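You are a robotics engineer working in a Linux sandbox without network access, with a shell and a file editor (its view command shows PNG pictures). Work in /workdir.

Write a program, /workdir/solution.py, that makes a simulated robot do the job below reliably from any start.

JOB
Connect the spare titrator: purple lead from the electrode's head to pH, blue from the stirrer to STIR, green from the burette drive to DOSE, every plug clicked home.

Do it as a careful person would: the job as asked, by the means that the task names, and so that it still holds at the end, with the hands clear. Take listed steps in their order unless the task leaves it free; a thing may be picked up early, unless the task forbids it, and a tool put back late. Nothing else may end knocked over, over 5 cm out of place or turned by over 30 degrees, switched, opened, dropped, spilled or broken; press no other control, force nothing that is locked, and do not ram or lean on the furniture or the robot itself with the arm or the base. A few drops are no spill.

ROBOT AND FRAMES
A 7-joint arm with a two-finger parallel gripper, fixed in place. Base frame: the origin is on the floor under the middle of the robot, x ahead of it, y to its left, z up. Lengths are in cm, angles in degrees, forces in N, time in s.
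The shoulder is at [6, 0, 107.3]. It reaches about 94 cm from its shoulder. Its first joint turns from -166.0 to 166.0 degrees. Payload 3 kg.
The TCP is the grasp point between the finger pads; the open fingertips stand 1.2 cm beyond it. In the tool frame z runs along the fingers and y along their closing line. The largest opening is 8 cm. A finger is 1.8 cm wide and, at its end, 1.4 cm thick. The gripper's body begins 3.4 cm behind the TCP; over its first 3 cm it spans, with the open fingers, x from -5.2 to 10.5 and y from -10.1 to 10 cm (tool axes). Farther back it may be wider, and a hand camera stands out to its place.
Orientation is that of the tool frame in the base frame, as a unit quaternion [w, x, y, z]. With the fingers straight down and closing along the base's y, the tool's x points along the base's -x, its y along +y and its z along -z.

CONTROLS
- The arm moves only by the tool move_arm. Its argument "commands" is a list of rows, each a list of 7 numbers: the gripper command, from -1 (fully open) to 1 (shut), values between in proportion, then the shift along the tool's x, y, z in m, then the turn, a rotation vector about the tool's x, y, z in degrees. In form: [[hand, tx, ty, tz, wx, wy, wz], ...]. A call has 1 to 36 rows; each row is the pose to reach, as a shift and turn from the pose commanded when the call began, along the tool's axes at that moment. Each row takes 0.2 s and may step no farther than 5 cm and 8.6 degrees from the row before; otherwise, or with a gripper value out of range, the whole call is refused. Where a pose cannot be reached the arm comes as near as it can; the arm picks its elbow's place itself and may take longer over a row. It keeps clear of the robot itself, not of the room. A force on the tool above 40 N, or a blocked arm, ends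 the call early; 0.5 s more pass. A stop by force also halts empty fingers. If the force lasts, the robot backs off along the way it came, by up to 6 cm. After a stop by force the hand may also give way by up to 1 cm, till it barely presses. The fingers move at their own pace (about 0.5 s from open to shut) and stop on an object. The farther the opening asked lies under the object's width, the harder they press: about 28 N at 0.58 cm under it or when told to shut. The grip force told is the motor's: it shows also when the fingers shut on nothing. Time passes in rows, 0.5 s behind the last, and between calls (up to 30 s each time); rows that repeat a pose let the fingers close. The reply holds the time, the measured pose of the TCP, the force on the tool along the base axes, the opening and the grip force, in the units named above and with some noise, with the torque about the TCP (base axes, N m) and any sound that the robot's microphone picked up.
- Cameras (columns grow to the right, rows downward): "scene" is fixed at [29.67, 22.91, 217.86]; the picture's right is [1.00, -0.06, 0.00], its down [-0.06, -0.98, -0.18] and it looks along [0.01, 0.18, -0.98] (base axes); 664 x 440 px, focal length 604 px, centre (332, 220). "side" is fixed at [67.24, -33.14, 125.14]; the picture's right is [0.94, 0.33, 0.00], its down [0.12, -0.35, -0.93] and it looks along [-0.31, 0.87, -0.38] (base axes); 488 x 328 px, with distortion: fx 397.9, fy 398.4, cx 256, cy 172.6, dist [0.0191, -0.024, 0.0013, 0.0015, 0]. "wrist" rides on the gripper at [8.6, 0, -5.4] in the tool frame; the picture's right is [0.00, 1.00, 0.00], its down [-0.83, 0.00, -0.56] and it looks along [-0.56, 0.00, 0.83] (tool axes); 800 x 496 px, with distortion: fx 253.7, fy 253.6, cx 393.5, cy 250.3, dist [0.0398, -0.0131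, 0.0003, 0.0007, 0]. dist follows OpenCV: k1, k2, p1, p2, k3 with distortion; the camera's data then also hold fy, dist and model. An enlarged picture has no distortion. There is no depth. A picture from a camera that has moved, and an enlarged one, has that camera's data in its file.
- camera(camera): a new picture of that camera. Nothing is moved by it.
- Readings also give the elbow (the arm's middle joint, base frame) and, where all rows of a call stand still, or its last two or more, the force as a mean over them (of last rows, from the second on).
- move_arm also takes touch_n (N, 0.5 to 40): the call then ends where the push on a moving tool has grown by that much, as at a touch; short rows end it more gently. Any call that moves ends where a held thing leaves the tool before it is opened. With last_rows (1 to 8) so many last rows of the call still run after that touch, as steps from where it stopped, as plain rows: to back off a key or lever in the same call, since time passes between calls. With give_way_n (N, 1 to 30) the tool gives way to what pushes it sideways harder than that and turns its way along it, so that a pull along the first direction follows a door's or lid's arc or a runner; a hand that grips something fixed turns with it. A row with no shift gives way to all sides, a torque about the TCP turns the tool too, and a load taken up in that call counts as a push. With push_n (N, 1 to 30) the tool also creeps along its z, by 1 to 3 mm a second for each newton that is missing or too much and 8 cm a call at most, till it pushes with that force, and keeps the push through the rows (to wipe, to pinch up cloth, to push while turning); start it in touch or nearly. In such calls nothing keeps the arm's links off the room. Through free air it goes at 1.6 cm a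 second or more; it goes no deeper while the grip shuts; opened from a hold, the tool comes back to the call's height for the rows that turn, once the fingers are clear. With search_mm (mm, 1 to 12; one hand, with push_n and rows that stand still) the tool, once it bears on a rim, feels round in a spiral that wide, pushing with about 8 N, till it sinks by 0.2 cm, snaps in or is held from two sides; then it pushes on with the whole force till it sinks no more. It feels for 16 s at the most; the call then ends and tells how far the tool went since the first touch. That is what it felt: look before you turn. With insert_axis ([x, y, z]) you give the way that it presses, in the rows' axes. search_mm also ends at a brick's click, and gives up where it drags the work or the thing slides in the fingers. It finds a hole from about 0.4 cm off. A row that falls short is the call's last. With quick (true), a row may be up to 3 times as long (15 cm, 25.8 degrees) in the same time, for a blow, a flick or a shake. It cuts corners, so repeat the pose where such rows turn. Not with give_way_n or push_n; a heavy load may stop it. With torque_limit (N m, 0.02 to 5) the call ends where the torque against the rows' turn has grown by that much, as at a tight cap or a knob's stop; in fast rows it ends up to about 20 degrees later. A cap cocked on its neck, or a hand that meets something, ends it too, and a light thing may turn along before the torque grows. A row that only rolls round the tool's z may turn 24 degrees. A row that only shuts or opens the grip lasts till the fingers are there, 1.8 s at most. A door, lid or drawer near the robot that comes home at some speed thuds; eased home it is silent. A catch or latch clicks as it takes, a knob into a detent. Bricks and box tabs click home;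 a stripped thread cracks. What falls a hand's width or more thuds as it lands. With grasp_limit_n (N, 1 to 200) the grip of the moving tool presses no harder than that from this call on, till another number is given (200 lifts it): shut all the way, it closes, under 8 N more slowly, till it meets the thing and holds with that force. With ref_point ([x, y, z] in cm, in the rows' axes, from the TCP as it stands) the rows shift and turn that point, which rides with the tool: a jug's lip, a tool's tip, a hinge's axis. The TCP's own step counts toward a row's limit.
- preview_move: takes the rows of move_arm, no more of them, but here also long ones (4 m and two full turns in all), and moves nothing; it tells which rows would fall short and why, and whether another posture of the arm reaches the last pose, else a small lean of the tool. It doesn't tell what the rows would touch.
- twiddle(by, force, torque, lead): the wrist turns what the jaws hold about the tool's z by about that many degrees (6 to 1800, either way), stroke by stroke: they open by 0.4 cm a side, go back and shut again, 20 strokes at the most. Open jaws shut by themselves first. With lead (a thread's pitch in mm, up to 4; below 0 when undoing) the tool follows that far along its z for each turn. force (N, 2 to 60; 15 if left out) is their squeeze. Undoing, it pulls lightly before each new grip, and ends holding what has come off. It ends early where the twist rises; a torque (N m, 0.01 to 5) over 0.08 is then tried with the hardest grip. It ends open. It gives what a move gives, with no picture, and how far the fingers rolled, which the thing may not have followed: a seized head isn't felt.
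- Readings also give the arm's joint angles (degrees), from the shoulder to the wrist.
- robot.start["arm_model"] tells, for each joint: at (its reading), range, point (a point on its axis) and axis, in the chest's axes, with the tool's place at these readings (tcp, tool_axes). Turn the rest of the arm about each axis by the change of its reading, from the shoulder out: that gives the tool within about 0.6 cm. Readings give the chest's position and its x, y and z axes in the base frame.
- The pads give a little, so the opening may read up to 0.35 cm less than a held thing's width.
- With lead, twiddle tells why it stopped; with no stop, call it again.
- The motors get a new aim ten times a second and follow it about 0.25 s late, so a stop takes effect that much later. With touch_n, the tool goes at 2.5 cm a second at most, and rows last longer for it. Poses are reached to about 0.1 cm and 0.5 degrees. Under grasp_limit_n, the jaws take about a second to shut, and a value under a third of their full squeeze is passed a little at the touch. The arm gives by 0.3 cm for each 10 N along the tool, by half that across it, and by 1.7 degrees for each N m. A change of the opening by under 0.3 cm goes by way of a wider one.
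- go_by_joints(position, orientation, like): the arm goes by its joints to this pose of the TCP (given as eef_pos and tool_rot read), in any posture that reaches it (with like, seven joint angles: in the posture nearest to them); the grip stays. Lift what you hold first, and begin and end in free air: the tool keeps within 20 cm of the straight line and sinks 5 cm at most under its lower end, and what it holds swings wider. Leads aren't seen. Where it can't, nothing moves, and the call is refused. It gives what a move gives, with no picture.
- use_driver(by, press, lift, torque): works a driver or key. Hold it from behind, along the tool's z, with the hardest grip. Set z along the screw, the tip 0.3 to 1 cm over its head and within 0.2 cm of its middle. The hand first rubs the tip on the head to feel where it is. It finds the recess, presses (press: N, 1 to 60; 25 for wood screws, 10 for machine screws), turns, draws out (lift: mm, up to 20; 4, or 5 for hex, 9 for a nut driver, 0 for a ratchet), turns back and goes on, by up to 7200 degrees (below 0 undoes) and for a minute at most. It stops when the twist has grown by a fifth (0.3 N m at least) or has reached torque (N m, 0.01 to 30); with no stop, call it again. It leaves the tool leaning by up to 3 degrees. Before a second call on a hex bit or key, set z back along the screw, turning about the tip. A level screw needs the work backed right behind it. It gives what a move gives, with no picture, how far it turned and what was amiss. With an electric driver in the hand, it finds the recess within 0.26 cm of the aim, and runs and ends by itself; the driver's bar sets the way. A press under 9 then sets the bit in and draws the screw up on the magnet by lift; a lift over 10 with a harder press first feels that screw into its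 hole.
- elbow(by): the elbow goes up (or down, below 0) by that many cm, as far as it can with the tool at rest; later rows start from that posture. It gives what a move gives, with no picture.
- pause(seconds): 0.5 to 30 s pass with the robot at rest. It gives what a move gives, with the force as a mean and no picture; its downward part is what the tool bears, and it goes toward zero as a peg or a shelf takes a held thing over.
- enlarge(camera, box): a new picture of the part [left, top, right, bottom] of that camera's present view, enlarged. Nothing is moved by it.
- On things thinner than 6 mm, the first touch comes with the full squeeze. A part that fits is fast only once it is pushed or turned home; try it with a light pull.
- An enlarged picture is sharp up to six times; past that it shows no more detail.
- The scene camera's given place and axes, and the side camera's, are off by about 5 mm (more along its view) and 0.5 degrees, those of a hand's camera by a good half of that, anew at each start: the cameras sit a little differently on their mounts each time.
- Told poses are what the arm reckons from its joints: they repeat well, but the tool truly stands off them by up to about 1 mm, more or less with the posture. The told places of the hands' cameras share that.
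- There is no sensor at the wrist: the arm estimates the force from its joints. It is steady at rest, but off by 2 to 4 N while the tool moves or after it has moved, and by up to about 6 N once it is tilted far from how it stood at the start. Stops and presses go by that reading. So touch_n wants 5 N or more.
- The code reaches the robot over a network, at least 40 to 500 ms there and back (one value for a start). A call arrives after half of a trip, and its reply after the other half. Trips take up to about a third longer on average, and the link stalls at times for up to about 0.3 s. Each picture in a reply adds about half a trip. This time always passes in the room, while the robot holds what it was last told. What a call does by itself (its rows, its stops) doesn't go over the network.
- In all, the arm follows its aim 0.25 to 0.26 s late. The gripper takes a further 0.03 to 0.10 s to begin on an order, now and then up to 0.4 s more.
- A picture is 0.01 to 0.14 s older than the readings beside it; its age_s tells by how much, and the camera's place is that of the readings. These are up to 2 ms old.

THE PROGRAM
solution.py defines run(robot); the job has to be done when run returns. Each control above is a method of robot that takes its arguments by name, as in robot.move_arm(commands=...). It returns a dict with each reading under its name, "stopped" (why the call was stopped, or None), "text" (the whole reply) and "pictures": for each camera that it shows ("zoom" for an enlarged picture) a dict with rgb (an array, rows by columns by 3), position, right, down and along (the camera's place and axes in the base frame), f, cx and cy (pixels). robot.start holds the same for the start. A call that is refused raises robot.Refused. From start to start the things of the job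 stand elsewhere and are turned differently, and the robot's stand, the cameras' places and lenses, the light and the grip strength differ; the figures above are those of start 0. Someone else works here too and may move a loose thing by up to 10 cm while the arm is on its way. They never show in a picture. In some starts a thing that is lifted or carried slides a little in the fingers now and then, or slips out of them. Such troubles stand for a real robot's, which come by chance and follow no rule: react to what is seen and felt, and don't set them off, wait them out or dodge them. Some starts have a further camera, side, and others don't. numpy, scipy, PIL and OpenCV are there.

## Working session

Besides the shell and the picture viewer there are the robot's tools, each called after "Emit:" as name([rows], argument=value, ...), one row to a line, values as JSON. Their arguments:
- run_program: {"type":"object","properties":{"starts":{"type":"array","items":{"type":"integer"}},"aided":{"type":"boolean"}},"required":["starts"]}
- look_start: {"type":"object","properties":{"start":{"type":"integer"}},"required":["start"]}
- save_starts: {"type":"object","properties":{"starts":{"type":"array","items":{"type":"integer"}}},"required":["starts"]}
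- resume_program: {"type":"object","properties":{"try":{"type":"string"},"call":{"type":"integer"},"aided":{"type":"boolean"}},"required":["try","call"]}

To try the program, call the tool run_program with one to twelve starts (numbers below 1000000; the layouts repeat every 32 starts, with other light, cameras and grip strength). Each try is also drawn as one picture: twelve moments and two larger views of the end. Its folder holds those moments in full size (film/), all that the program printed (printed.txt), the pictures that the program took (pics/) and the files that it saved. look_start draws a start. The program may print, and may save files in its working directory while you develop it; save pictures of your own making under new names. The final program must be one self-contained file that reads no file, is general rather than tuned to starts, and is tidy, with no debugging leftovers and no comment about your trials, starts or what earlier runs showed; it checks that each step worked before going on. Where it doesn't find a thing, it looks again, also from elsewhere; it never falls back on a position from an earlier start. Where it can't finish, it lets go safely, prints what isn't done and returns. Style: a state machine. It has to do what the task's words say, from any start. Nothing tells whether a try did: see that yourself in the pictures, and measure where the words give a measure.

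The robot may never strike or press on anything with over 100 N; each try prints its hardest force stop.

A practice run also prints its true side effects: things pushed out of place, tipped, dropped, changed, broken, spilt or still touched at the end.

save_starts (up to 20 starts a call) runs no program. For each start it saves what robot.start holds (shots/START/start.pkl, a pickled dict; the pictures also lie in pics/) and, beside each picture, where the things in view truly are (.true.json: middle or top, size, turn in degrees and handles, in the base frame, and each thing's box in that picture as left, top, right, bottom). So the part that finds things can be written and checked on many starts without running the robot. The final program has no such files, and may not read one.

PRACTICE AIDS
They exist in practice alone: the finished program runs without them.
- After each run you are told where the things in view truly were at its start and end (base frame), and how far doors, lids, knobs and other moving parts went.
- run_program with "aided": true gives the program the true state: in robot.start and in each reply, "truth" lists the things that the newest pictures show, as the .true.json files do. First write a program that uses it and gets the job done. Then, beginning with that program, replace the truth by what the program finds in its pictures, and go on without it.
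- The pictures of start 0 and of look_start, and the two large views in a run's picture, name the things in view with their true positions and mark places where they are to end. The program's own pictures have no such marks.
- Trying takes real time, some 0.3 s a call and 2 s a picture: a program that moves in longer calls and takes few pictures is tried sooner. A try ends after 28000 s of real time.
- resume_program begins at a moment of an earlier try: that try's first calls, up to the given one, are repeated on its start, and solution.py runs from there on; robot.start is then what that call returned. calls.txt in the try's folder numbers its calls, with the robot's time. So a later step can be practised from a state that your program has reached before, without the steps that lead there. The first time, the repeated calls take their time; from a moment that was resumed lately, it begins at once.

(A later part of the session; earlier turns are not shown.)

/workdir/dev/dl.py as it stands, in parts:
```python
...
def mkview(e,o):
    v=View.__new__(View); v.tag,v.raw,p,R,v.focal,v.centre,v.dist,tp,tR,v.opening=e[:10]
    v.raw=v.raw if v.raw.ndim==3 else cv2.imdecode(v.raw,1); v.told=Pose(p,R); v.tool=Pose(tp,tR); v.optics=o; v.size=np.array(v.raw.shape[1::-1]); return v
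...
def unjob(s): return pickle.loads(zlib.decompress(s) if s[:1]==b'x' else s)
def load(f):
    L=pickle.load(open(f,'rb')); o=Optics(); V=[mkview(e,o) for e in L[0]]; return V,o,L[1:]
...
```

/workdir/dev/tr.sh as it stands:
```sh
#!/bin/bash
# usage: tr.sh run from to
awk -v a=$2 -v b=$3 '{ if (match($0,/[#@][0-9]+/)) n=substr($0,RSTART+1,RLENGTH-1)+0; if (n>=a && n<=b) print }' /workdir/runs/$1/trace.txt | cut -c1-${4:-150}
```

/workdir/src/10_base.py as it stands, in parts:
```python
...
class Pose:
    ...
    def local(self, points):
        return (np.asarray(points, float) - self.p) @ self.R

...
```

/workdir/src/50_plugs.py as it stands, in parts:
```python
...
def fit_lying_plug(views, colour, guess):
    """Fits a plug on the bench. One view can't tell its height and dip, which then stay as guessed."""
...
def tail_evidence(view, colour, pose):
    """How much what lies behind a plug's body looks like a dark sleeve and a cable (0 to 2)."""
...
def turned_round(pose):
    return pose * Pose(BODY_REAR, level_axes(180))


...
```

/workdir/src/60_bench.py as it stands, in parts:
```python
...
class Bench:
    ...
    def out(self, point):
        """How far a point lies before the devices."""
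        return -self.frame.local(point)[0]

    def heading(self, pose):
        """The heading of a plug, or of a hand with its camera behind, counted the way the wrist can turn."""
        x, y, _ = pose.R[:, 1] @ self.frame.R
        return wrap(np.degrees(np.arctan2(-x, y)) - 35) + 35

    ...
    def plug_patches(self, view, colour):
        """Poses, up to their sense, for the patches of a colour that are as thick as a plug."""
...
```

```bash
cd /workdir && dev/tr.sh 035_start85 0 200 170; cat dev/t_rake.py dev/multi.py dev/trace.py
```

```text
search @0  
survey @2  
choose @15  
locate @15 pH 
   #16 t18 move 7 u0.16 v9.97 z26.96 h0 F [1, 1, 2] w 7.99 [75, -2, -30, 131, -1, 52, 1]   
measure @17 pH purple u-20.78 v3.42 z0.65 h-76
   #18 t21 move 7 u-19.39 v6.03 z19.67 h-22 F [0, 1, 2] w 5.41 [59, 16, -34, 123, 14, 39, -8]   
     fit_lying_plug u-20.64 v3.50 z0.65 h-76 dip 0.0 seen 0.94
grasp @19 pH 
   #20 t23 move 6 u-18.98 v4.92 z4.05 h-28 F [-1, 0, -2] w 4.49 [36, 37, -1, 127, 40, -11, -24]   
     fit_lying_plug u-20.62 v3.55 z0.77 h-76 dip -0.1 seen 0.80
   #22 t24 move 1 u-18.97 v3.98 z2.73 h-28 F [0, 0, -2] w 4.49 [35, 40, 0, 124, 40, -12, -23]   
   #23 t26 move 7 u-18.96 v3.96 z1.75 h-28 F [1, 0, 1] w 4.49 [34, 41, 1, 124, 39, -13, -23]   
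   #24 t28 move 2 u-18.95 v3.95 z1.72 h-28 F [0, 0, -2] w 2.92 [33, 41, 1, 124, 39, -13, -23]   
lay_down @24 pH 
     plan_spot purple u-20.62 v3.55 z0.77 h-76 -> u-20.49 v7.21 z0.65 h-62
   #25 t29 move 2 u-18.94 v3.98 z3.60 h-28 F [0, 0, -1] w 2.92 [36, 38, -1, 125, 40, -11, -23]   
   #26 t30 move 3 u-18.92 v7.98 z3.62 h-14 F [0, 1, -1] w 2.92 [13, 35, 16, 135, 22, -16, -30]   
   #27 t31 move 1 u-19.07 v8.01 z2.94 h-14 F [0, 2, -1] w 2.92 [12, 37, 17, 134, 22, -18, -30]   
   #28 t33 move 7 u-18.99 v8.03 z1.70 h-14 F [0, 0, 2] w 2.92 [12, 39, 17, 133, 21, -19, -30]   
   #29 t34 move 2 u-18.97 v8.03 z1.59 h-14 F [0, 0, 0] w 4.42 [12, 39, 17, 133, 21, -19, -30]   
   #30 t36 move 4 u-18.96 v8.04 z6.70 h-14 F [-1, 1, -2] w 4.42 [14, 30, 16, 137, 23, -13, -29]   
locate @30 pH 
   #31 t38 move 8 u-14.02 v9.96 z26.95 h-0 F [1, 0, -1] w 4.42 [32, 1, -2, 127, 0, 52, -15]   
measure @32 pH purple u-21.08 v7.22 z0.65 h-77
   #33 t41 move 9 u-19.59 v7.48 z19.65 h-61 F [-1, 0, 0] w 2.41 [32, 12, -6, 125, -3, 39, 44]   
     fit_lying_plug u-21.09 v7.33 z0.65 h-77 dip -0.1 seen 0.94
grasp @34 pH 
   #35 t43 move 4 u-18.86 v8.95 z4.00 h-61 F [0, -1, -1] w 2.41 [68, 40, -43, 133, -35, -5, 89]   
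     fit_lying_plug u-21.05 v7.35 z0.77 h-77 dip 0.1 seen 0.96
   #37 t45 move 1 u-18.60 v7.83 z2.94 h-61 F [-1, -1, 0] w 2.41 [68, 43, -41, 131, -34, -5, 89]   
   #38 t47 move 7 u-18.77 v7.92 z1.55 h-61 F [0, 2, 1] w 2.41 [67, 45, -40, 130, -33, -6, 89]   
   #39 t48 move 2 u-18.77 v7.92 z1.55 h-61 F [1, 1, 1] w 1.29 [67, 45, -40, 130, -33, -6, 89]   
carry @39 pH 
   #40 t53 move 15 u5.07 v4.86 z9.74 h-0 F [0, 2, 0] w 1.29 [72, 29, -31, 134, -52, -16, 58]   
aim @40 pH 
     fit_held_plug [-0.26, -0.04, 0.01] [-0.0, -0.1, -0.9]
     refit_socket [0.01, 0.02, 0.06] [0.0, 0.0, 0.0]
   #43 t55 move 4 u4.99 v3.72 z5.77 h1 F [-1, 1, 1] w 1.29 [81, 42, -39, 132, -41, -28, 54]   
insert @43 pH 
   #44 t56 move 4 u5.02 v3.04 z5.66 h1 F [-4, 1, -3] w 1.29 [80, 42, -37, 131, -42, -27, 55]   
   #45 t60 move 13 u5.01 v2.36 z5.69 h1 F [-5, -1, -1] w 1.29 [78, 42, -36, 129, -43, -26, 55] snap stopped in row 13: the force on the tool changed by as much  
release @45 pH 
   #46 t61 move 2 u4.98 v2.31 z5.73 h1 F [-1, 1, 0] w 2.79 [78, 42, -36, 129, -43, -26, 55]   
   #47 t62 move 2 u5.01 v2.87 z11.18 h1 F [-2, 0, 0] w 2.79 [76, 30, -35, 133, -48, -19, 54]   
choose @47 pH 
check @47 pH 
   #48 t65 move 9 u-4.01 v3.97 z27.03 h-0 F [0, 1, 1] w 2.79 [20, 8, 22, 118, -4, 54, -1]   
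     refit_socket [0.04, 0.03, -0.03] [0.0, 0.0, 0.0]
     fit_seated_plug purple [-0.06, -0.02, -0.01] [-4.1, 0.1, 1.4]
choose @49 pH 
locate @49 the electrode's head 
   #50 t67 move 2 u-3.96 v10.03 z27.01 h-0 F [2, -1, 1] w 2.79 [19, -2, 22, 130, 1, 52, -4]   
measure @51 the electrode's head purple u25.11 v17.91 z0.65 h127
   #52 t71 move 13 u23.84 v17.11 z19.76 h97 F [-1, 1, 0] w 3.2 [38, 3, 35, 138, 5, 38, -74]   
     fit_lying_plug u25.17 v17.95 z0.65 h127 dip -0.1 seen 0.98
grasp @53 the electrode's head 
   #54 t73 move 4 u23.84 v17.86 z4.00 h97 F [0, -1, 1] w 3.2 [46, 27, 24, 139, -6, 13, -69]   
     fit_lying_plug u25.17 v17.96 z0.72 h127 dip -0.8 seen 0.94
   #56 t74 move 1 u23.79 v17.00 z2.71 h97 F [0, 2, 0] w 3.2 [46, 30, 23, 137, -7, 12, -70]   
   #57 t76 move 7 u23.80 v16.84 z1.54 h97 F [1, 1, 1] w 3.2 [46, 32, 22, 136, -8, 12, -70]   
   #58 t78 move 2 u23.80 v16.85 z1.53 h97 F [1, 1, 1] w 1.29 [46, 32, 22, 136, -8, 12, -70]   
lay_down @58 the electrode's head 
     plan_spot purple u25.17 v17.96 z0.72 h127 -> u25.47 v12.87 z0.65 h83
   #59 t79 move 2 u23.84 v16.87 z3.44 h97 F [-1, -1, 0] w 1.29 [45, 29, 24, 137, -7, 14, -70]   
   #60 t80 move 2 u23.31 v13.08 z3.45 h84 F [-1, 0, 1] w 1.29 [48, 31, 20, 132, -4, 14, -60]   
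   #61 t81 move 1 u23.43 v13.01 z2.78 h83 F [0, -1, 2] w 1.29 [48, 32, 20, 131, -4, 14, -60]   
   #62 t83 move 7 u23.29 v13.04 z1.61 h84 F [0, 2, 1] w 1.29 [49, 34, 19, 131, -5, 12, -60]   
   #63 t84 move 2 u23.29 v13.04 z1.61 h84 F [0, 2, 1] w 2.79 [49, 34, 19, 131, -5, 12, -60]   
   #64 t85 move 4 u23.35 v13.06 z6.53 h84 F [-1, 0, 1] w 2.79 [48, 26, 20, 133, 0, 18, -62]   
locate @64 the electrode's head 
   #65 t89 move 16 u13.93 v10.01 z27.06 h-0 F [-1, 1, -1] w 2.79 [37, 1, 24, 127, 0, 52, 16]   
measure @66 the electrode's head purple u25.41 v13.38 z0.65 h99
   #67 t93 move 15 u23.97 v13.20 z19.61 h99 F [-1, 1, -1] w 1.87 [39, 10, 32, 130, 0, 40, -74]   
     fit_lying_plug u25.49 v13.45 z0.65 h99 dip 0.0 seen 0.57
grasp @68 the electrode's head 
   #69 t95 move 4 u22.86 v14.03 z3.99 h99 F [0, -1, 1] w 1.87 [27, 35, 38, 134, 14, 15, -98]   
     fit_lying_plug u25.48 v13.43 z0.79 h99 dip -3.4 seen 0.74
   #71 t96 move 1 u22.83 v12.94 z2.76 h100 F [0, -1, 0] w 1.87 [24, 40, 40, 131, 14, 16, -102]   
   #72 t98 move 7 u22.87 v12.99 z1.53 h99 F [0, 0, 3] w 1.87 [24, 42, 39, 130, 14, 14, -103]   
   #73 t100 move 2 u22.83 v12.99 z1.52 h99 F [0, 0, 5] w 1.26 [24, 42, 39, 130, 14, 14, -103]   
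carry @73 the electrode's head 
   #74 t102 move 8 u11.21 v12.12 z32.93 h99 F [0, -2, 0] w 1.26 [-6, -11, 53, 127, 36, 68, -114]   
   #75 t106 move 16 u22.46 v-0.41 z23.86 h181 F [-2, 1, 0] w 1.26 [20, 23, 48, 123, -135, 37, -47]   
aim @75 the electrode's head 
     fit_held_plug [0.06, -0.05, -0.23] [-0.0, 7.1, -0.1]
     refit_socket [0.08, -0.14, 0.09] [0.0, 0.0, 0.0]
   #78 t108 move 4 u22.56 v-4.69 z23.12 h180 F [-2, -2, 0] w 1.26 [23, 30, 45, 113, -123, 31, -62]   
insert @78 the electrode's head 
   #79 t109 move 4 u22.52 v-4.74 z22.39 h180 F [1, 1, 6] w 1.26 [23, 31, 44, 113, -124, 32, -61]   
   #80 t112 move 13 u22.56 v-4.75 z21.57 h180 F [-1, -1, 18] w 1.26 [24, 32, 44, 113, -127, 33, -59] snap  
   #81 t113 move 1 u22.55 v-4.77 z21.58 h180 F [0, -1, 4] w 1.26 [23, 32, 44, 113, -126, 32, -60]   
release @81 the electrode's head 
   #82 t115 move 2 u22.55 v-4.77 z21.57 h180 F [-2, -1, 0] w 2.75 [23, 32, 44, 113, -126, 33, -60]   
   #83 t116 move 2 u22.50 v0.75 z21.90 h180 F [-2, -1, 0] w 2.75 [21, 23, 47, 123, -127, 33, -53]   
choose @83 the electrode's head 
check @83 the electrode's head 
   #84 t121 move 22 u22.54 v8.88 z26.67 h22 F [0, 0, 1] w 2.75 [24, 16, 48, 112, -18, 65, 14]   
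   #85 t122 move 3 u22.44 v10.02 z27.05 h-0 F [0, 2, 2] w 2.75 [22, 8, 48, 121, -8, 54, 29]   
     refit_socket [-0.02, -0.05, -0.07] [0.0, 0.0, 0.0]
     fit_seated_plug purple [-0.12, -0.0, 0.01] [-0.6, 4.7, 0.7]
   #87 t123 move 2 u24.50 v9.96 z27.01 h0 F [-1, 0, 0] w 2.75 [24, 10, 48, 119, -10, 54, 32]   
     refit_socket [0.0, -0.05, -0.03] [0.0, 0.0, 0.0]
     fit_seated_plug purple [-0.04, -0.01, -0.0] [-13.7, 0.4, 0.5]
choose @88 the electrode's head 
locate @88 the stirrer 
   #89 t125 move 4 u14.03 v10.07 z26.96 h0 F [-1, 1, 0] w 2.75 [16, 1, 45, 127, -1, 52, 16]   
     plan_rake plug u39.86 v0.54 z0.64 h85 -> op 3.0 u18.73 v3.18 z1.51 h0 => u18.73 v14.18 z1.51 h0
rake @90 the stirrer blue u39.86 v0.54 z0.64 h85
   #91 t129 move 8 u18.70 v4.15 z4.01 h-0 F [-1, 1, 2] w 3.06 [43, 37, 15, 117, -94, 13, 100]   
   #92 t130 move 1 u18.66 v3.30 z2.76 h-0 F [-2, 0, 1] w 3.06 [43, 40, 14, 115, -95, 13, 99]   
   #93 t132 move 7 u18.76 v3.10 z1.62 h0 F [-1, 1, 3] w 3.03 [44, 42, 14, 113, -98, 12, 102]   
   #94 t135 move 12 u18.11 v13.33 z1.60 h1 F [18, -10, 4] w 3.06 [25, 38, 35, 130, -118, 25, 116]   
   #95 t136 move 2 u18.83 v14.24 z1.84 h0 F [1, 0, 0] w 2.96 [25, 37, 36, 132, -116, 25, 117] pop stopped in row 2: the held thing left the tool; the commande 
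locate @95 the stirrer 
   #96 t138 move 9 u13.93 v10.10 z26.82 h-0 F [1, 0, 2] w 2.96 [30, 1, 31, 128, 0, 51, 16]   
     plan_rake plug u36.32 v0.74 z0.65 h47 -> op 3.0 u28.77 v3.95 z1.51 h0 => u28.77 v9.95 z1.51 h0
rake @97 the stirrer blue u36.32 v0.74 z0.65 h47
   #98 t142 move 8 u28.68 v4.97 z4.00 h0 F [-1, -1, 0] w 2.96 [62, 39, 7, 113, -79, 14, 96]   
   #99 t142 move 1 u28.76 v3.95 z2.71 h0 F [-1, 1, 0] w 2.96 [62, 42, 6, 110, -79, 13, 96]   
   #100 t144 move 7 u28.75 v4.00 z1.50 h0 F [-2, 0, 5] w 2.96 [62, 44, 6, 109, -81, 13, 99]   
   #101 t146 move 7 u28.86 v9.92 z1.50 h-0 F [-1, 0, 0] w 2.96 [67, 38, 4, 117, -92, 13, 113]   
   #102 t147 move 2 u28.80 v9.95 z6.53 h-0 F [-2, -1, 0] w 2.96 [65, 31, 6, 122, -82, 14, 103]   
locate @102 the stirrer 
   #103 t150 move 8 u14.10 v10.05 z26.93 h0 F [0, 0, 1] w 2.96 [41, 1, 19, 127, 0, 52, 16]   
     plan_rake plug u38.76 v5.88 z0.65 h65 -> op 3.0 u29.57 v8.25 z1.51 h0 => u29.57 v11.25 z1.51 h0
rake @104 the stirrer blue u38.76 v5.88 z0.65 h65
   #105 t153 move 8 u29.45 v9.27 z3.93 h-0 F [0, -1, -1] w 2.96 [72, 35, -1, 119, -81, 11, 104]   
   #106 t154 move 1 u29.73 v8.30 z2.78 h0 F [-1, 0, 0] w 2.96 [72, 38, -2, 116, -83, 10, 106]   
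   #107 t156 move 7 u29.47 v8.21 z1.48 h-0 F [-2, -1, 1] w 2.96 [72, 40, -2, 115, -84, 10, 108]   
   #108 t158 move 4 u29.60 v11.28 z1.49 h0 F [-1, -1, 1] w 2.96 [75, 38, -4, 118, -92, 10, 117]   
   #109 t159 move 2 u29.52 v11.26 z6.46 h0 F [-1, 0, 0] w 2.96 [73, 30, -1, 124, -81, 12, 105]   
locate @109 the stirrer 
   #110 t161 move 8 u14.05 v10.01 z27.01 h0 F [0, -1, 2] w 2.96 [50, 1, 11, 127, 0, 52, 15]   
measure @111 the stirrer blue u39.00 v8.41 z0.65 h59
   #112 t165 move 9 u37.58 v9.17 z19.62 h59 F [0, 0, 0] w 1.84 [62, 24, 20, 110, -9, 43, -17]   
     fit_lying_plug u39.11 v8.42 z0.65 h61 dip 0.0 seen 0.53
grasp @113 the stirrer 
   #114 t166 move 4 u36.87 v10.63 z4.05 h61 F [-1, -1, 1] w 1.84 [56, 41, 22, 123, -11, -4, -25]   
     fit_lying_plug u39.07 v8.39 z0.77 h58 dip -1.8 seen 0.57
   #116 t169 move 1 u36.98 v9.85 z2.71 h58 F [-1, -2, 0] w 1.84 [58, 44, 20, 121, -10, -7, -24]   
   #117 t171 move 7 u36.75 v9.75 z1.61 h58 F [0, 0, 1] w 1.84 [58, 46, 20, 120, -10, -8, -24]   
   #118 t172 move 2 u36.75 v9.74 z1.58 h58 F [-2, -1, 1] w 1.26 [57, 46, 20, 120, -10, -8, -24]   
carry @118 the stirrer 
   #119 t175 move 13 u22.48 v4.93 z10.05 h-0 F [-2, -1, 0] w 1.29 [94, 30, -26, 130, -3, -1, 32]   
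aim @119 the stirrer 
     fit_held_plug [0.06, 0.03, -0.04] [0.0, 1.2, 0.4]
     refit_socket [0.03, 0.04, 0.1] [0.0, 0.0, 0.0]
   #122 t177 move 4 u22.57 v4.42 z5.94 h-1 F [-1, 1, 0] w 1.29 [93, 37, -24, 128, -1, -6, 33]   
insert @122 the stirrer 
   #123 t179 move 5 u22.54 v3.29 z5.91 h-1 F [-4, 2, 2] w 1.26 [91, 38, -23, 126, -2, -5, 33]   
   #124 t182 move 12 u22.58 v2.54 z5.88 h-1 F [-4, 0, 2] w 1.26 [90, 38, -23, 124, -2, -4, 32] snap stopped in row 12: the force on the tool changed by as much  
release @124 the stirrer 
   #125 t183 move 2 u22.58 v2.48 z5.92 h-1 F [-2, 1, 1] w 2.75 [89, 38, -22, 124, -2, -4, 32]   
   #126 t184 move 2 u22.56 v3.02 z11.43 h-1 F [-1, 0, 0] w 2.75 [93, 30, -26, 128, -3, 1, 32]   
choose @126 the stirrer 
check @126 the stirrer 
   #127 t187 move 9 u-4.14 v4.17 z27.03 h-0 F [1, 0, 0] w 2.75 [81, 10, -41, 119, 8, 54, -10]   
     refit_socket [0.02, -0.01, -0.03] [0.0, 0.0, 0.0]
     fit_seated_plug purple NONE
   #129 t188 move 4 u12.16 v3.94 z26.84 h-0 F [-1, -1, 1] w 2.75 [88, 12, -32, 115, 7, 55, 7]   
     refit_socket [0.04, 0.01, 0.0] [0.0, 0.0, 0.0]
     fit_seated_plug purple NONE
   #131 t190 move 2 u5.02 v4.00 z26.98 h0 F [0, 0, 1] w 2.75 [83, 10, -34, 118, 7, 54, 0]   
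     refit_socket [0.03, -0.03, -0.02] [0.0, 0.0, 0.0]
     fit_seated_plug purple NONE
choose @132 pH 
check @132 pH 
   #133 t192 move 6 u22.41 v10.00 z27.01 h0 F [0, 1, 1] w 2.75 [92, 6, -24, 121, 3, 54, 22]   
     refit_socket [0.01, -0.06, -0.03] [0.0, 0.0, 0.0]
     fit_seated_plug purple [-0.06, 0.01, -0.01] [-10.1, 1.6, -1.6]
choose @134 the electrode's head 
check @134 the electrode's head 
   #135 t194 move 4 u31.45 v4.04 z26.99 h0 F [0, -1, 1] w 2.75 [96, 23, -25, 99, 11, 61, 22]   
     refit_socket [0.02, 0.01, 0.06] [0.0, 0.0, 0.0]
     fit_seated_plug blue [0.03, 0.02, -0.01] [-1.0, -0.9, -0.2]
choose @136 the stirrer 
locate @136 pH 
   #137 t196 move 6 u14.02 v9.98 z27.05 h0 F [0, 0, 1] w 2.75 [90, 1, -29, 127, 1, 52, 15]   
   #139 t197 move 2 u8.96 v10.04 z26.98 h0 F [1, -1, 2] w 2.75 [86, -1, -31, 129, -1, 52, 11]   
   #141 t200 move 6 u27.93 v9.85 z27.08 h-0 F [-1, 2, 0] w 2.75 [99, 10, -26, 116, 5, 54, 25]   
   #143 t204 move 10 u-8.97 v9.99 z26.94 h0 F [-1, -1, 2] w 2.75 [76, -1, -41, 129, -1, 52, -10]   
   #145 t206 move 4 u-25.86 v9.90 z27.00 h0 F [-1, -1, 0] w 2.75 [68, 12, -51, 118, 12, 55, -35]   
choose @146 pH 
locate @146 pH 
   #147 t208 move 4 u-14.01 v10.05 z26.98 h0 F [-1, -1, 0] w 2.75 [77, 1, -47, 127, 0, 52, -16]   
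   #149 t211 move 2 u-9.12 v9.97 z27.00 h0 F [0, -1, 1] w 2.75 [79, -1, -44, 129, -1, 52, -10]   
   #151 t213 move 4 u-25.97 v10.05 z26.99 h0 F [-1, 0, 0] w 2.75 [69, 13, -53, 118, 13, 55, -36]   
   #153 t216 move 8 u9.02 v9.78 z26.92 h-0 F [0, -1, 0] w 2.75 [88, 0, -33, 129, -1, 52, 11]   
   #155 t218 move 6 u27.91 v10.02 z27.01 h-0 F [0, 0, 0] w 2.75 [102, 11, -29, 116, 6, 55, 25]   
choose @156 pH 
locate @156 STIR 
   #157 t221 move 4 u14.16 v9.85 z27.07 h0 F [-1, -1, 1] w 2.75 [94, 2, -33, 126, 1, 52, 14]   
measure @158 STIR blue u-3.99 v15.33 z0.65 h-103
   #159 t225 move 15 u-2.61 v15.01 z19.64 h-103 F [-1, -1, 0] w 1.87 [82, -2, -39, 143, -10, 40, 109]   
     fit_lying_plug u-3.86 v15.53 z0.65 h-103 dip -0.0 seen 0.57
grasp @160 STIR 
   #161 t226 move 4 u-1.26 v15.94 z4.27 h-102 F [-1, 0, 0] w 1.87 [102, 35, -47, 139, -4, 29, 119]   
     fit_lying_plug u-3.80 v15.46 z0.81 h-103 dip 1.1 seen 0.84
   #163 t228 move 1 u-1.34 v14.85 z2.99 h-103 F [0, 0, 2] w 1.87 [100, 39, -45, 136, 3, 29, 114]   
   #164 t230 move 7 u-1.26 v14.82 z1.88 h-103 F [1, 1, 4] w 1.87 [107, 45, -49, 135, 17, 28, 105]   
   #165 t231 move 2 u-1.23 v14.82 z1.87 h-103 F [0, 0, 3] w 1.26 [107, 45, -49, 135, 17, 28, 105]   
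carry @165 STIR 
   #166 t236 move 20 u-0.15 v4.99 z10.15 h-0 F [-1, 0, 1] w 1.26 [57, 26, -19, 138, -37, -17, 35]   
aim @166 STIR 
     fit_held_plug [0.17, 0.1, -0.02] [-0.0, -1.5, 1.1]
     refit_socket [0.05, 0.06, 0.02] [0.0, 0.0, 0.0]
   #169 t238 move 4 u0.09 v4.63 z5.93 h-1 F [-2, 1, 1] w 1.26 [61, 34, -22, 136, -31, -21, 34]   
insert @169 STIR 
   #170 t240 move 6 u0.07 v3.39 z5.96 h-1 F [-5, -2, 1] w 1.26 [59, 34, -20, 134, -32, -19, 35]   
   #171 t243 move 12 u0.08 v2.76 z6.00 h-1 F [-25, 0, 6] w 1.26 [57, 34, -18, 132, -33, -17, 35] snap  
   #172 t243 move 1 u0.08 v2.78 z5.98 h-1 F [-3, -2, 0] w 1.26 [58, 34, -19, 132, -32, -18, 35]   
release @172 STIR 
   #173 t244 move 2 u0.10 v2.62 z6.04 h-1 F [-2, 1, 1] w 2.75 [57, 34, -18, 132, -33, -18, 35]   
   #174 t246 move 2 u0.11 v3.21 z11.48 h-1 F [0, 0, 0] w 2.75 [52, 24, -14, 136, -36, -12, 35]   
choose @174 STIR 
check @174 STIR 
   #175 t248 move 7 u-8.98 v3.98 z27.10 h-0 F [0, 0, 1] w 2.75 [10, 10, 27, 117, -6, 55, -5]   
     refit_socket [0.06, 0.02, -0.08] [0.0, 0.0, 0.0]
     fit_seated_plug blue [-0.02, -0.01, -0.01] [11.0, -0.6, -0.2]
choose @176 STIR 
locate @176 the burette drive 
   #177 t249 move 2 u-8.96 v9.99 z26.94 h-0 F [1, 1, 0] w 2.75 [8, -1, 27, 129, 1, 51, -11]   
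measure @178 the burette drive green u-26.46 v12.94 z0.65 h-83
   #179 t253 move 13 u-25.01 v13.05 z19.69 h-83 F [0, 0, 0] w 2.24 [2, 9, 16, 130, -11, 40, 64]   
     fit_lying_plug u-26.39 v13.03 z0.64 h-82 dip 0.0 seen 0.94
grasp @180 the burette drive 
   #181 t256 move 4 u-23.91 v14.38 z4.01 h-82 F [0, 1, 0] w 2.24 [41, 30, -24, 132, -61, 12, 118]   
     fit_lying_plug u-26.36 v13.03 z0.71 h-82 dip 1.2 seen 0.92
   #183 t257 move 1 u-23.79 v13.36 z2.86 h-83 F [0, 1, 0] w 2.24 [42, 32, -24, 131, -55, 11, 114]   
   #184 t259 move 7 u-23.79 v13.37 z1.63 h-82 F [0, 0, 0] w 2.24 [50, 36, -30, 132, -44, 6, 106]   
   #185 t260 move 2 u-23.79 v13.37 z1.62 h-82 F [0, 0, 1] w 1.6 [50, 36, -30, 132, -44, 6, 106]   
carry @185 the burette drive 
   #186 t264 move 15 u-22.55 v4.97 z10.14 h-0 F [0, 1, 0] w 1.6 [-9, 32, 27, 129, -26, 0, -8]   
aim @186 the burette drive 
     fit_held_plug [0.37, -0.0, -0.08] [0.0, -2.1, -0.3]
     refit_socket [0.07, 0.08, -0.02] [0.0, 0.0, 0.0]
   #189 t266 move 4 u-22.39 v4.11 z6.00 h0 F [-1, 0, -2] w 1.6 [-3, 37, 22, 125, -26, 0, -7]   
insert @189 the burette drive 
   #190 t267 move 3 u-22.41 v3.48 z6.01 h0 F [-2, 2, 1] w 1.6 [-3, 38, 22, 124, -26, 1, -7]   
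   #191 t270 move 12 u-22.41 v2.62 z6.00 h-0 F [-15, 0, 2] w 1.6 [-2, 38, 22, 122, -26, 2, -7] snap  
   #192 t271 move 1 u-22.41 v2.62 z5.99 h0 F [0, 0, -2] w 1.6 [-2, 38, 22, 122, -26, 1, -7]   
release @192 the burette drive 
   #193 t272 move 2 u-22.41 v2.62 z5.99 h0 F [0, -1, 0] w 3.2 [-2, 38, 22, 122, -26, 1, -7]   
   #194 t273 move 2 u-22.46 v3.23 z11.46 h-0 F [-2, 0, -1] w 3.2 [-10, 31, 29, 126, -23, 6, -9]   
choose @194 the burette drive 
check @194 the burette drive 
   #195 t275 move 7 u-31.51 v3.87 z26.97 h0 F [-1, 0, 1] w 3.2 [-20, 27, 42, 98, -20, 62, -17]   
     refit_socket [0.05, 0.06, -0.07] [0.0, 0.0, 0.0]
     fit_seated_plug green [-0.08, 0.01, -0.01] [1.9, 0.7, 0.1]
choose @196 the burette drive 
locate @196 DOSE 
   #197 t277 move 6 u-13.97 v10.01 z26.90 h-0 F [0, 0, 1] w 3.2 [-21, 1, 51, 127, -2, 52, -14]   
measure @198 DOSE green u13.45 v17.32 z0.65 h90
   #199 t281 move 13 u12.05 v17.19 z19.78 h90 F [-2, -2, 0] w 2.31 [4, -7, 56, 146, 17, 38, -88]   
     fit_lying_plug u13.63 v17.29 z0.64 h88 dip 0.1 seen 0.94
grasp @200 DOSE 
exec(open('dev/dl.py').read())
# usage: t_rake.py run:call[:socket index] ...   what locate decides on the picture taken at that call
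ims=[]
for arg in sys.argv[1:]:
    r,c,*k=arg.split(':'); c=int(c); d=glob.glob(f'runs/{r}')[0]; S=pickle.load(open(d+'/states.pkl','rb')); L=pickle.load(open(d+'/log.pkl','rb'))[0]
    job=unjob(S[max(k for k in S if k<=c)][0]); b=job.bench; job.__dict__.pop('others',None); job.__dict__.pop('spot',None); job.taboo=None; job.plug=None; job.raked=[Pose([0,0,0])]*int(k[1]) if k[1:] else []
    if not hasattr(b,'inland'): b.inland=cv2.distanceTransform(b.top.astype(np.uint8), cv2.DIST_L2, 3) * b.chart.CELL + 0.2
    v=[mkview(e,job.arm.optics) for e in L if e[0].startswith('locate') and int(e[0].split('#')[1])<=c][-1]
    job.go_to_lookout=lambda *a:0; job.arm.look=lambda:v
    job.socket=b.sockets[int(k[0])] if k else job.socket or b.sockets[0]; job.socket.tries=0; job.last_try=8; job.twin(job.socket).tries=int(k[2]) if k[2:] else 0
    t=time.time(); st=job.locate().__name__; t=time.time()-t; im=bgr(v,1.3)
    def B(p): q=b.frame.local(p.p); return 'u%.1f v%.1f h%.0f'%(q[1],-q[0],b.heading(p))
    P=lambda pts,col,r=1:dots(im,v.project(np.array(pts)),col,1.3,r)
    txt=''
    if st=='rake':
        s=job.stroke; txt=f'op {s[0]} {B(s[1])} => {B(s[2])}'
        for side in(-1,1): P([q([0.6,side*(s[0]/2+.7),1.2]) for q in [s[1]]+between(s[1],s[2],14)],(0,0,255),2)
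    elif st=='tow':
        s=job.stroke[1:]; txt=f'{B(s[0])} => {B(s[1])}'
        for side in(-1,1): P([q([0,side*1.5,1.2]) for q in [s[0]]+between(s[0],s[1],14)],(0,0,255),2)
    elif st=='measure':
        g=job.grip(0.3,b.cables(v,job.plug)); spot=job.taboo is not None and job.spot(g.pose.inverse()*g.aligned); txt=f'grip {B(g.pose)} z{g.pose.p[2]-74:.2f} op {g.opening:.1f}'+(f' spot {B(spot)}' if spot else '')
        P(g.pose([[x,s*(g.opening/2+y),1.2] for x in(-.8,.8) for y in(0,1.4) for s in(-1,1)]),(0,0,255))
        if spot: P(spot([[x,0,0] for x in np.arange(-3,1,.3)]),(0,255,255),2)
    print(arg,st,job.plug and job.plug.colour,job.plug and B(job.plug.pose),txt,'%.1fs'%t)
    ims.append(np.ascontiguousarray(im[::-1,::-1][280:600,150:900]))
sheet([cv2.resize(i,None,fx=.66,fy=.66,interpolation=cv2.INTER_AREA) for i in ims],3)
exec(open('dev/dl.py').read())
# usage: multi.py cols scale run:tag,tag ...
cols=int(sys.argv[1]); k=float(sys.argv[2]); ims=[]
for a in sys.argv[3:]:
    r,tags=a.split(':'); L=pickle.load(open(f'runs/{r}/log.pkl','rb'))[0]
    for t in tags.split(','):
        for e in L:
            if e[0].split('#')[1]==t:
                im=cv2.resize(bgr(mkview(e,None))[::-1,::-1],None,fx=k,fy=k,interpolation=cv2.INTER_AREA if k<1 else cv2.INTER_CUBIC); cv2.putText(im,f'{r[3:]} {e[0]}',(4,16),0,0.55,(0,0,255),2); ims.append(im)
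sheet(ims,cols)


# ======== development harness
import re,pickle,sys,types,zlib,time as _time
LOG=[]; CALLS=[0]; STATE=['']; JOB=[None]
View.__getstate__=lambda s:{k:v for k,v in s.__dict__.items() if k not in('rgb','dark','hsv','masks','tints')}
Arm.__getstate__=lambda s:{k:v for k,v in s.__dict__.items() if k not in('robot',)}
Chart.__getstate__=lambda s:{'frame':s.frame}
Chart.__setstate__=lambda s,d:s.__init__(d['frame'])
def B(p):
    b=JOB[0].bench; q=b.frame.local(p.p); return 'u%.2f v%.2f z%.2f h%.0f'%(q[1],-q[0],q[2],b.heading(p))
class Spy:
    def __init__(s,r): s.r=r; s.start=r.start; s.Refused=r.Refused
    def __getattr__(s,n):
        def f(**k):
            CALLS[0]+=1
            r=getattr(s.r,n)(**k)
            if 'eef_pos' in r and JOB[0].bench and n not in('camera','enlarge'):
                w,x,y,z=r['tool_rot']; t=Pose(r['eef_pos'],Rotation.from_quat([x,y,z,w]).as_matrix())
                print('   #%d t%.0f'%(CALLS[0],r['clock']),n[:4],len(k.get('commands',[])),B(t),'F',(np.array(r['ft_force'])@JOB[0].bench.frame.R).round(0).astype(int).tolist(),'w',r['grip_width'],np.round(r['joint angles']).astype(int).tolist(),r.get('heard',''),(r['stopped'] or '')[:(400 if 'limit' in (r['stopped'] or '') else 60)],r.get('the tool went since the first touch',''),file=FULL)
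                if r['stopped'] and 'push_n' not in k: NOTES.append('#%d %s'%(CALLS[0],'touch' if 'as was asked' in r['stopped'] else re.sub(r'in row \d+: |the force on the tool passed its | \(the read.*','',r['stopped'][8:80])))
                if any('out of reach' in x for x in r): NOTES.append('#%d short'%CALLS[0])
                if n=='go_by_joints': NOTES.append('JOINTS')
                if 'push_n' in k: NOTES.append('feel')
                if r.get('heard'): NOTES.append(str(r['heard']))
            return r
        return f
NOTES=[]
def _keep(f):
    def g(s,*a):
        v=f(s,*a); LOG.append((f'{STATE[0]}#{CALLS[0]}',cv2.imencode('.png',v.raw,[16,1])[1],v.told.p,v.told.R,v.focal,v.centre,v.dist,v.tool.p,v.tool.R,v.opening)); return v
    return g
Arm.look=_keep(Arm.look); Arm.zoom=_keep(Arm.zoom)
def _tell(name,fmt):
    f=globals()[name]
    def g(*a):
        r=f(*a)
        try: t=fmt(r,*a)
        except Exception as e: t=repr(e)
        if t: print('    ',name,t,file=FULL)
        return r
    globals()[name]=g
def _rel(a,b):
    d=a.inverse()*b; return '%s %s'%(d.p.round(2).tolist(),rotation_vector(d.R).round(1).tolist())
_tell('fit_lying_plug',lambda r,v,c,g:'' if v[0].dist.any() else f'{B(r[0])} dip {np.degrees(-r[0].R[2,0]):.1f} seen {r[1]:.2f}')
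_tell('fit_held_plug',lambda r,v,c,g:_rel(g,r) if r else 'NONE')
_tell('refit_socket',lambda r,v,s:_rel(s.pose,r) if r is not s.pose else 'KEPT')
_tell('fit_seated_plug',lambda r,v,c,s:c+' '+(_rel(s,r) if r else 'NONE'))
_tell('fit_raised_plug',lambda r,v,c,g:f'{B(r[0])} dip {r[0].dip:.1f} seen {r[1]:.2f}')
_tell('lies_covered',lambda r,*a:r and 'COVERED')
_tell('plan_spot',lambda r,b,v,p,*a:STATE[0]=='lay_down' and f'{p.colour} {B(p.pose)} -> {r and B(r)}')
_tell('plan_rake',lambda r,b,v,p,*a:f'plug {B(p.pose)} -> '+(f'op {r[0]} {B(r[1])} => {B(r[2])}' if r else 'NONE'))
_tell('plan_tow',lambda r,b,v,c,l,*a:f'{c} from {l[0].round(1)} len {len(l)/2} -> '+(f'{B(r[1])} => {B(r[2])}' if r else 'NONE'))
def run(robot):
    global FULL
    _m=types.ModuleType(__name__); _m.__dict__.update(globals()); sys.modules[__name__]=_m
    FULL=open('trace.txt','w'); spy=Spy(robot); line=[]
    if RESUME:
        f,n=RESUME; job,name=pickle.load(open(f'/workdir/runs/{f}/states.pkl','rb'))[n]; job=pickle.loads(zlib.decompress(job) if job[:1]==b'x' else job); job.__dict__.setdefault('taboo',None); job.__dict__.setdefault('last_try',16); job.__dict__.pop('spot',None); job.arm.robot=spy; job.arm.note(robot.start); state=getattr(job,name); CALLS[0]=int(n)
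    else: job=Job(spy); state=job.search
    JOB[0]=job; states={}; t0=_time.process_time()
    try:
        while state and len(line)<MAXSTEPS and not STOP(job,state.__name__):
            n=STATE[0]=state.__name__
            if n in('choose','locate','carry','inspect','measure','rake','check','aim','lay_down') and CALLS[0] not in states: states[CALLS[0]]=(zlib.compress(pickle.dumps(job),1),n)
            print(f'{n} @{CALLS[0]}',job.socket.name if job.socket else '',job.plug.colour+' '+B(job.plug.pose) if n in('measure','rake') else '',file=FULL); FULL.flush()
            c=CALLS[0]; state=state()
            line.append((n[:3] if n!='choose' else '\n'+job.socket.name[-4:] if state==job.locate else '')+(f'{job.plug.colour[0]}@{c}' if n in('rake','put_down','regrip','lay_down') else f'@{c}' if n=='tow' else f'@{c}' if (n=='choose' and state==job.locate) else '')+('('+';'.join(NOTES)+')' if NOTES else '')); NOTES.clear()
    finally:
        t=re.sub(r' +',' ',' '.join(line).replace('\n','| ')); t=re.sub(r'ins\((#\d+ touch;)?snap\)','INS',t).replace('loc mea gra car aim INS rel che','OK').replace('loc mea gra lay','mv').replace('ins che che che che che che ins fin','END').replace('sea sur','').replace('loc rak','rak'); print(t,end=' '); import resource; print('cpu %.0f'%(_time.process_time()-t0),'MB',resource.getrusage(0).ru_maxrss//1000,'plugged',[int(s.plugged) for s in job.bench.sockets] if job.bench else None)
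        states[CALLS[0]]=(zlib.compress(pickle.dumps(job),1),state.__name__ if state else 'finish')
        FULL.close(); pickle.dump((LOG,),open('log.pkl','wb')); pickle.dump(states,open('states.pkl','wb'))
RESUME=None; MAXSTEPS=220; STOP=lambda job,n:False
```

```bash
cd /workdir && python3 dev/multi.py 2 0.9 035_start85:89,96,138,140,144,146
```

```text
(no output)
```

View /workdir/view/a.png

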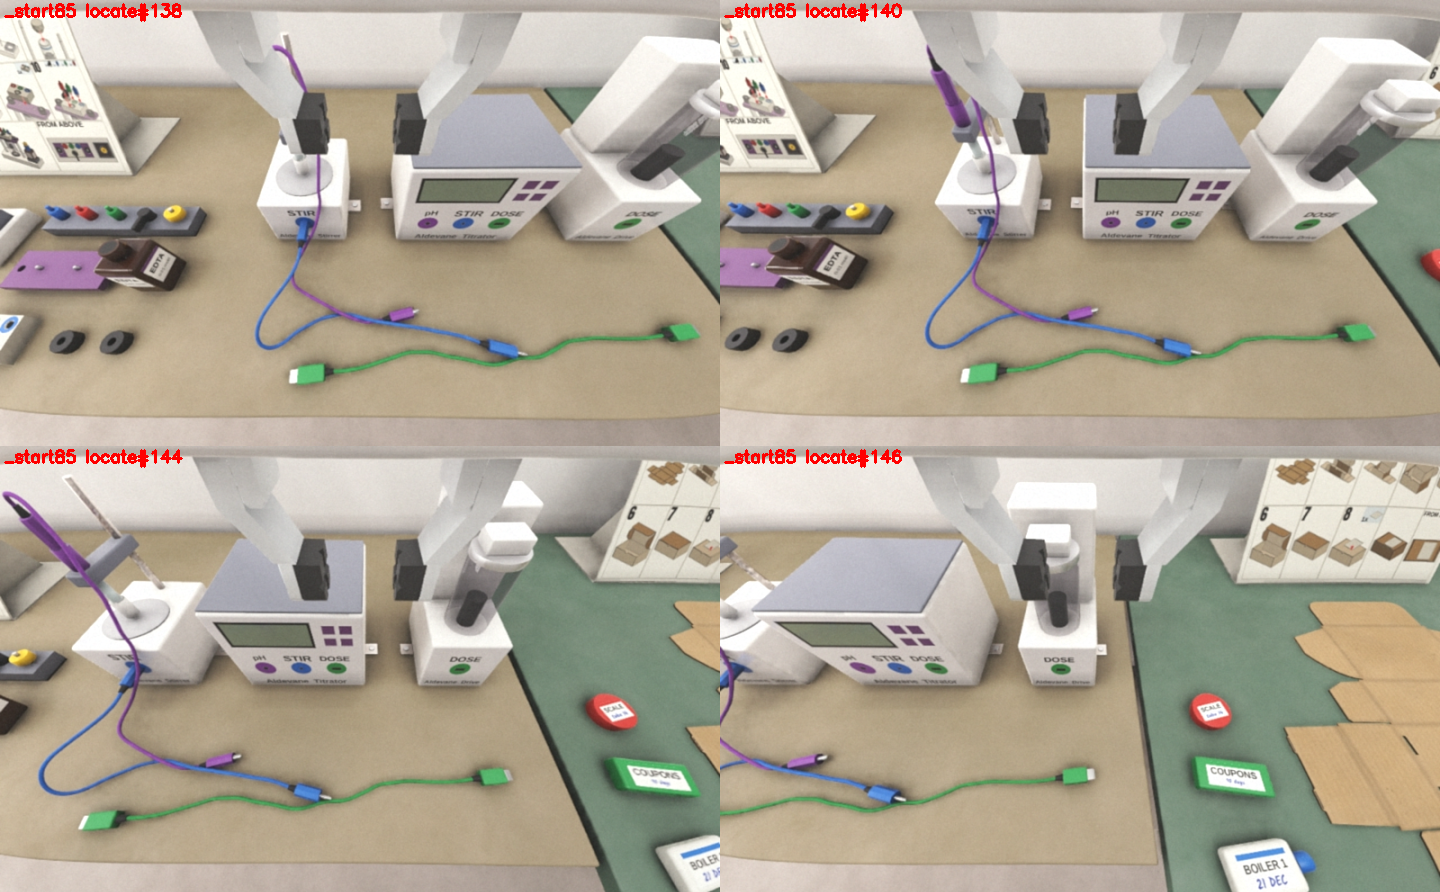

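```bash
cd /workdir && cat dev/dl.py && cat > dev/t_tail.py <<'EOF'
exec(open('dev/dl.py').read())
# usage: t_tail.py run colour call...
r,col=sys.argv[1:3]; d='runs/'+r; S=pickle.load(open(d+'/states.pkl','rb')); L=pickle.load(open(d+'/log.pkl','rb'))[0]
job=unjob(S[max(S)][0]); b=job.bench; ims=[]
for e in L:
    if e[0].startswith('locate') and int(e[0].split('#')[1])>=int(sys.argv[3]):
        v=mkview(e,job.arm.optics); out=[]
        for g in b.plug_patches(v,col):
            p,seen=fit_lying_plug([v],col,g); q=b.frame.local(p.p)
            out.append('u%.1f v%.1f h%.0f seen %.2f ev %.2f %.2f'%(q[1],-q[0],b.heading(p),seen,tail_evidence(v,col,p),tail_evidence(v,col,turned_round(p))))
        print(e[0],out)
EOF
python3 dev/t_tail.py 035_start85 purple 96; grep -n "^locate\|^choose" runs/035_start85/trace.txt | tail -12
```

```text
import glob,pickle,sys,types,json,time
exec(''.join(open(f).read() for f in sorted(glob.glob('/workdir/src/[1-8]*.py'))))
Chart.__setstate__=lambda s,d:s.__init__(d['frame'])
_m=types.ModuleType('<run_path>'); _m.__dict__.update(globals()); sys.modules['<run_path>']=_m
def mkview(e,o):
    v=View.__new__(View); v.tag,v.raw,p,R,v.focal,v.centre,v.dist,tp,tR,v.opening=e[:10]
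    v.raw=v.raw if v.raw.ndim==3 else cv2.imdecode(v.raw,1); v.told=Pose(p,R); v.tool=Pose(tp,tR); v.optics=o; v.size=np.array(v.raw.shape[1::-1]); return v
import zlib
def unjob(s): return pickle.loads(zlib.decompress(s) if s[:1]==b'x' else s)
def load(f):
    L=pickle.load(open(f,'rb')); o=Optics(); V=[mkview(e,o) for e in L[0]]; return V,o,L[1:]
def loadrun(d,call=None):
    d=glob.glob(f'/workdir/runs/{d}*')[0]
    S=pickle.load(open(d+'/states.pkl','rb')); job=unjob(S[call or max(S)][0])
    return job,[mkview(e,job.arm.optics) for e in pickle.load(open(d+'/log.pkl','rb'))[0]]
def dots(im,px,c=(0,0,255),k=1,r=1):
    for u in np.atleast_2d(px):
        if abs(u).max()<5000: cv2.circle(im,tuple(np.round(((u+.5)*k-.5)*8).astype(int).tolist()),r*8,c,-1,cv2.LINE_AA,3)
def bgr(v,k=1): return cv2.resize(np.ascontiguousarray(v.raw[:,:,::-1]),None,fx=k,fy=k,interpolation=cv2.INTER_CUBIC)
def sheet(ims,cols,f='view/a.png'):
    H=max(i.shape[0] for i in ims);W=max(i.shape[1] for i in ims)
    ims=[np.pad(i,((0,H-i.shape[0]),(0,W-i.shape[1]),(0,0))) for i in ims]
    while len(ims)%cols: ims.append(np.zeros_like(ims[0]))
    cv2.imwrite(f,np.vstack([np.hstack(ims[i:i+cols]) for i in range(0,len(ims),cols)]))
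locate#97 ['u6.8 v12.5 h110 seen 0.68 ev 0.00 1.28']
locate#104 ['u6.7 v12.4 h110 seen 0.75 ev 0.00 1.00']
locate#111 ['u6.7 v12.4 h110 seen 0.73 ev 0.00 1.00']
locate#138 ['u10.5 v11.7 h102 seen 0.68 ev 0.00 1.00']
locate#140 ['u10.7 v11.7 h102 seen 0.75 ev 0.00 1.00', 'u-15.5 v-10.7 h128 seen 0.45 ev 0.00 0.24']
locate#142 ['u10.5 v11.7 h103 seen 0.75 ev 0.00 1.00']
locate#144 ['u10.7 v11.8 h104 seen 0.70 ev 0.00 1.00']
locate#146 ['u10.7 v11.7 h103 seen 0.73 ev 0.00 0.50']
locate#148 ['u10.7 v11.8 h104 seen 0.82 ev 0.00 0.83']
locate#150 ['u10.7 v11.8 h104 seen 0.64 ev 0.00 1.00']
locate#152 ['u10.6 v11.7 h103 seen 0.75 ev 0.00 0.50']
locate#154 ['u10.7 v11.8 h104 seen 0.71 ev 0.00 1.00']
locate#156 ['u10.5 v11.7 h102 seen 0.70 ev 0.00 1.00']
locate#158 ['u10.5 v11.7 h104 seen 0.66 ev 0.00 1.00']
locate#178 []
locate#198 []
locate#228 []
locate#230 []
locate#232 []
locate#234 []
locate#236 []
locate#238 []
locate#240 []
locate#242 ['u11.5 v-3.6 h68 seen 0.65 ev 0.00 0.00']
locate#244 []
locate#246 ['u52.8 v5.8 h146 seen 0.16 ev 0.00 1.00']
281:choose @216 DOSE 
283:choose @216 DOSE 
288:choose @218 the burette drive 
293:choose @220 DOSE 
298:choose @222 STIR 
303:choose @224 the stirrer 
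308:choose @226 the electrode's head 
310:choose @226 the electrode's head 
311:locate @226 pH 
317:choose @236 pH 
318:locate @236 pH 
324:choose @246 pH 
```

```bash
cd /workdir && python3 dev/multi.py 2 0.9 035_start85:90,97,178,228,232,236
```

```text
(no output)
```

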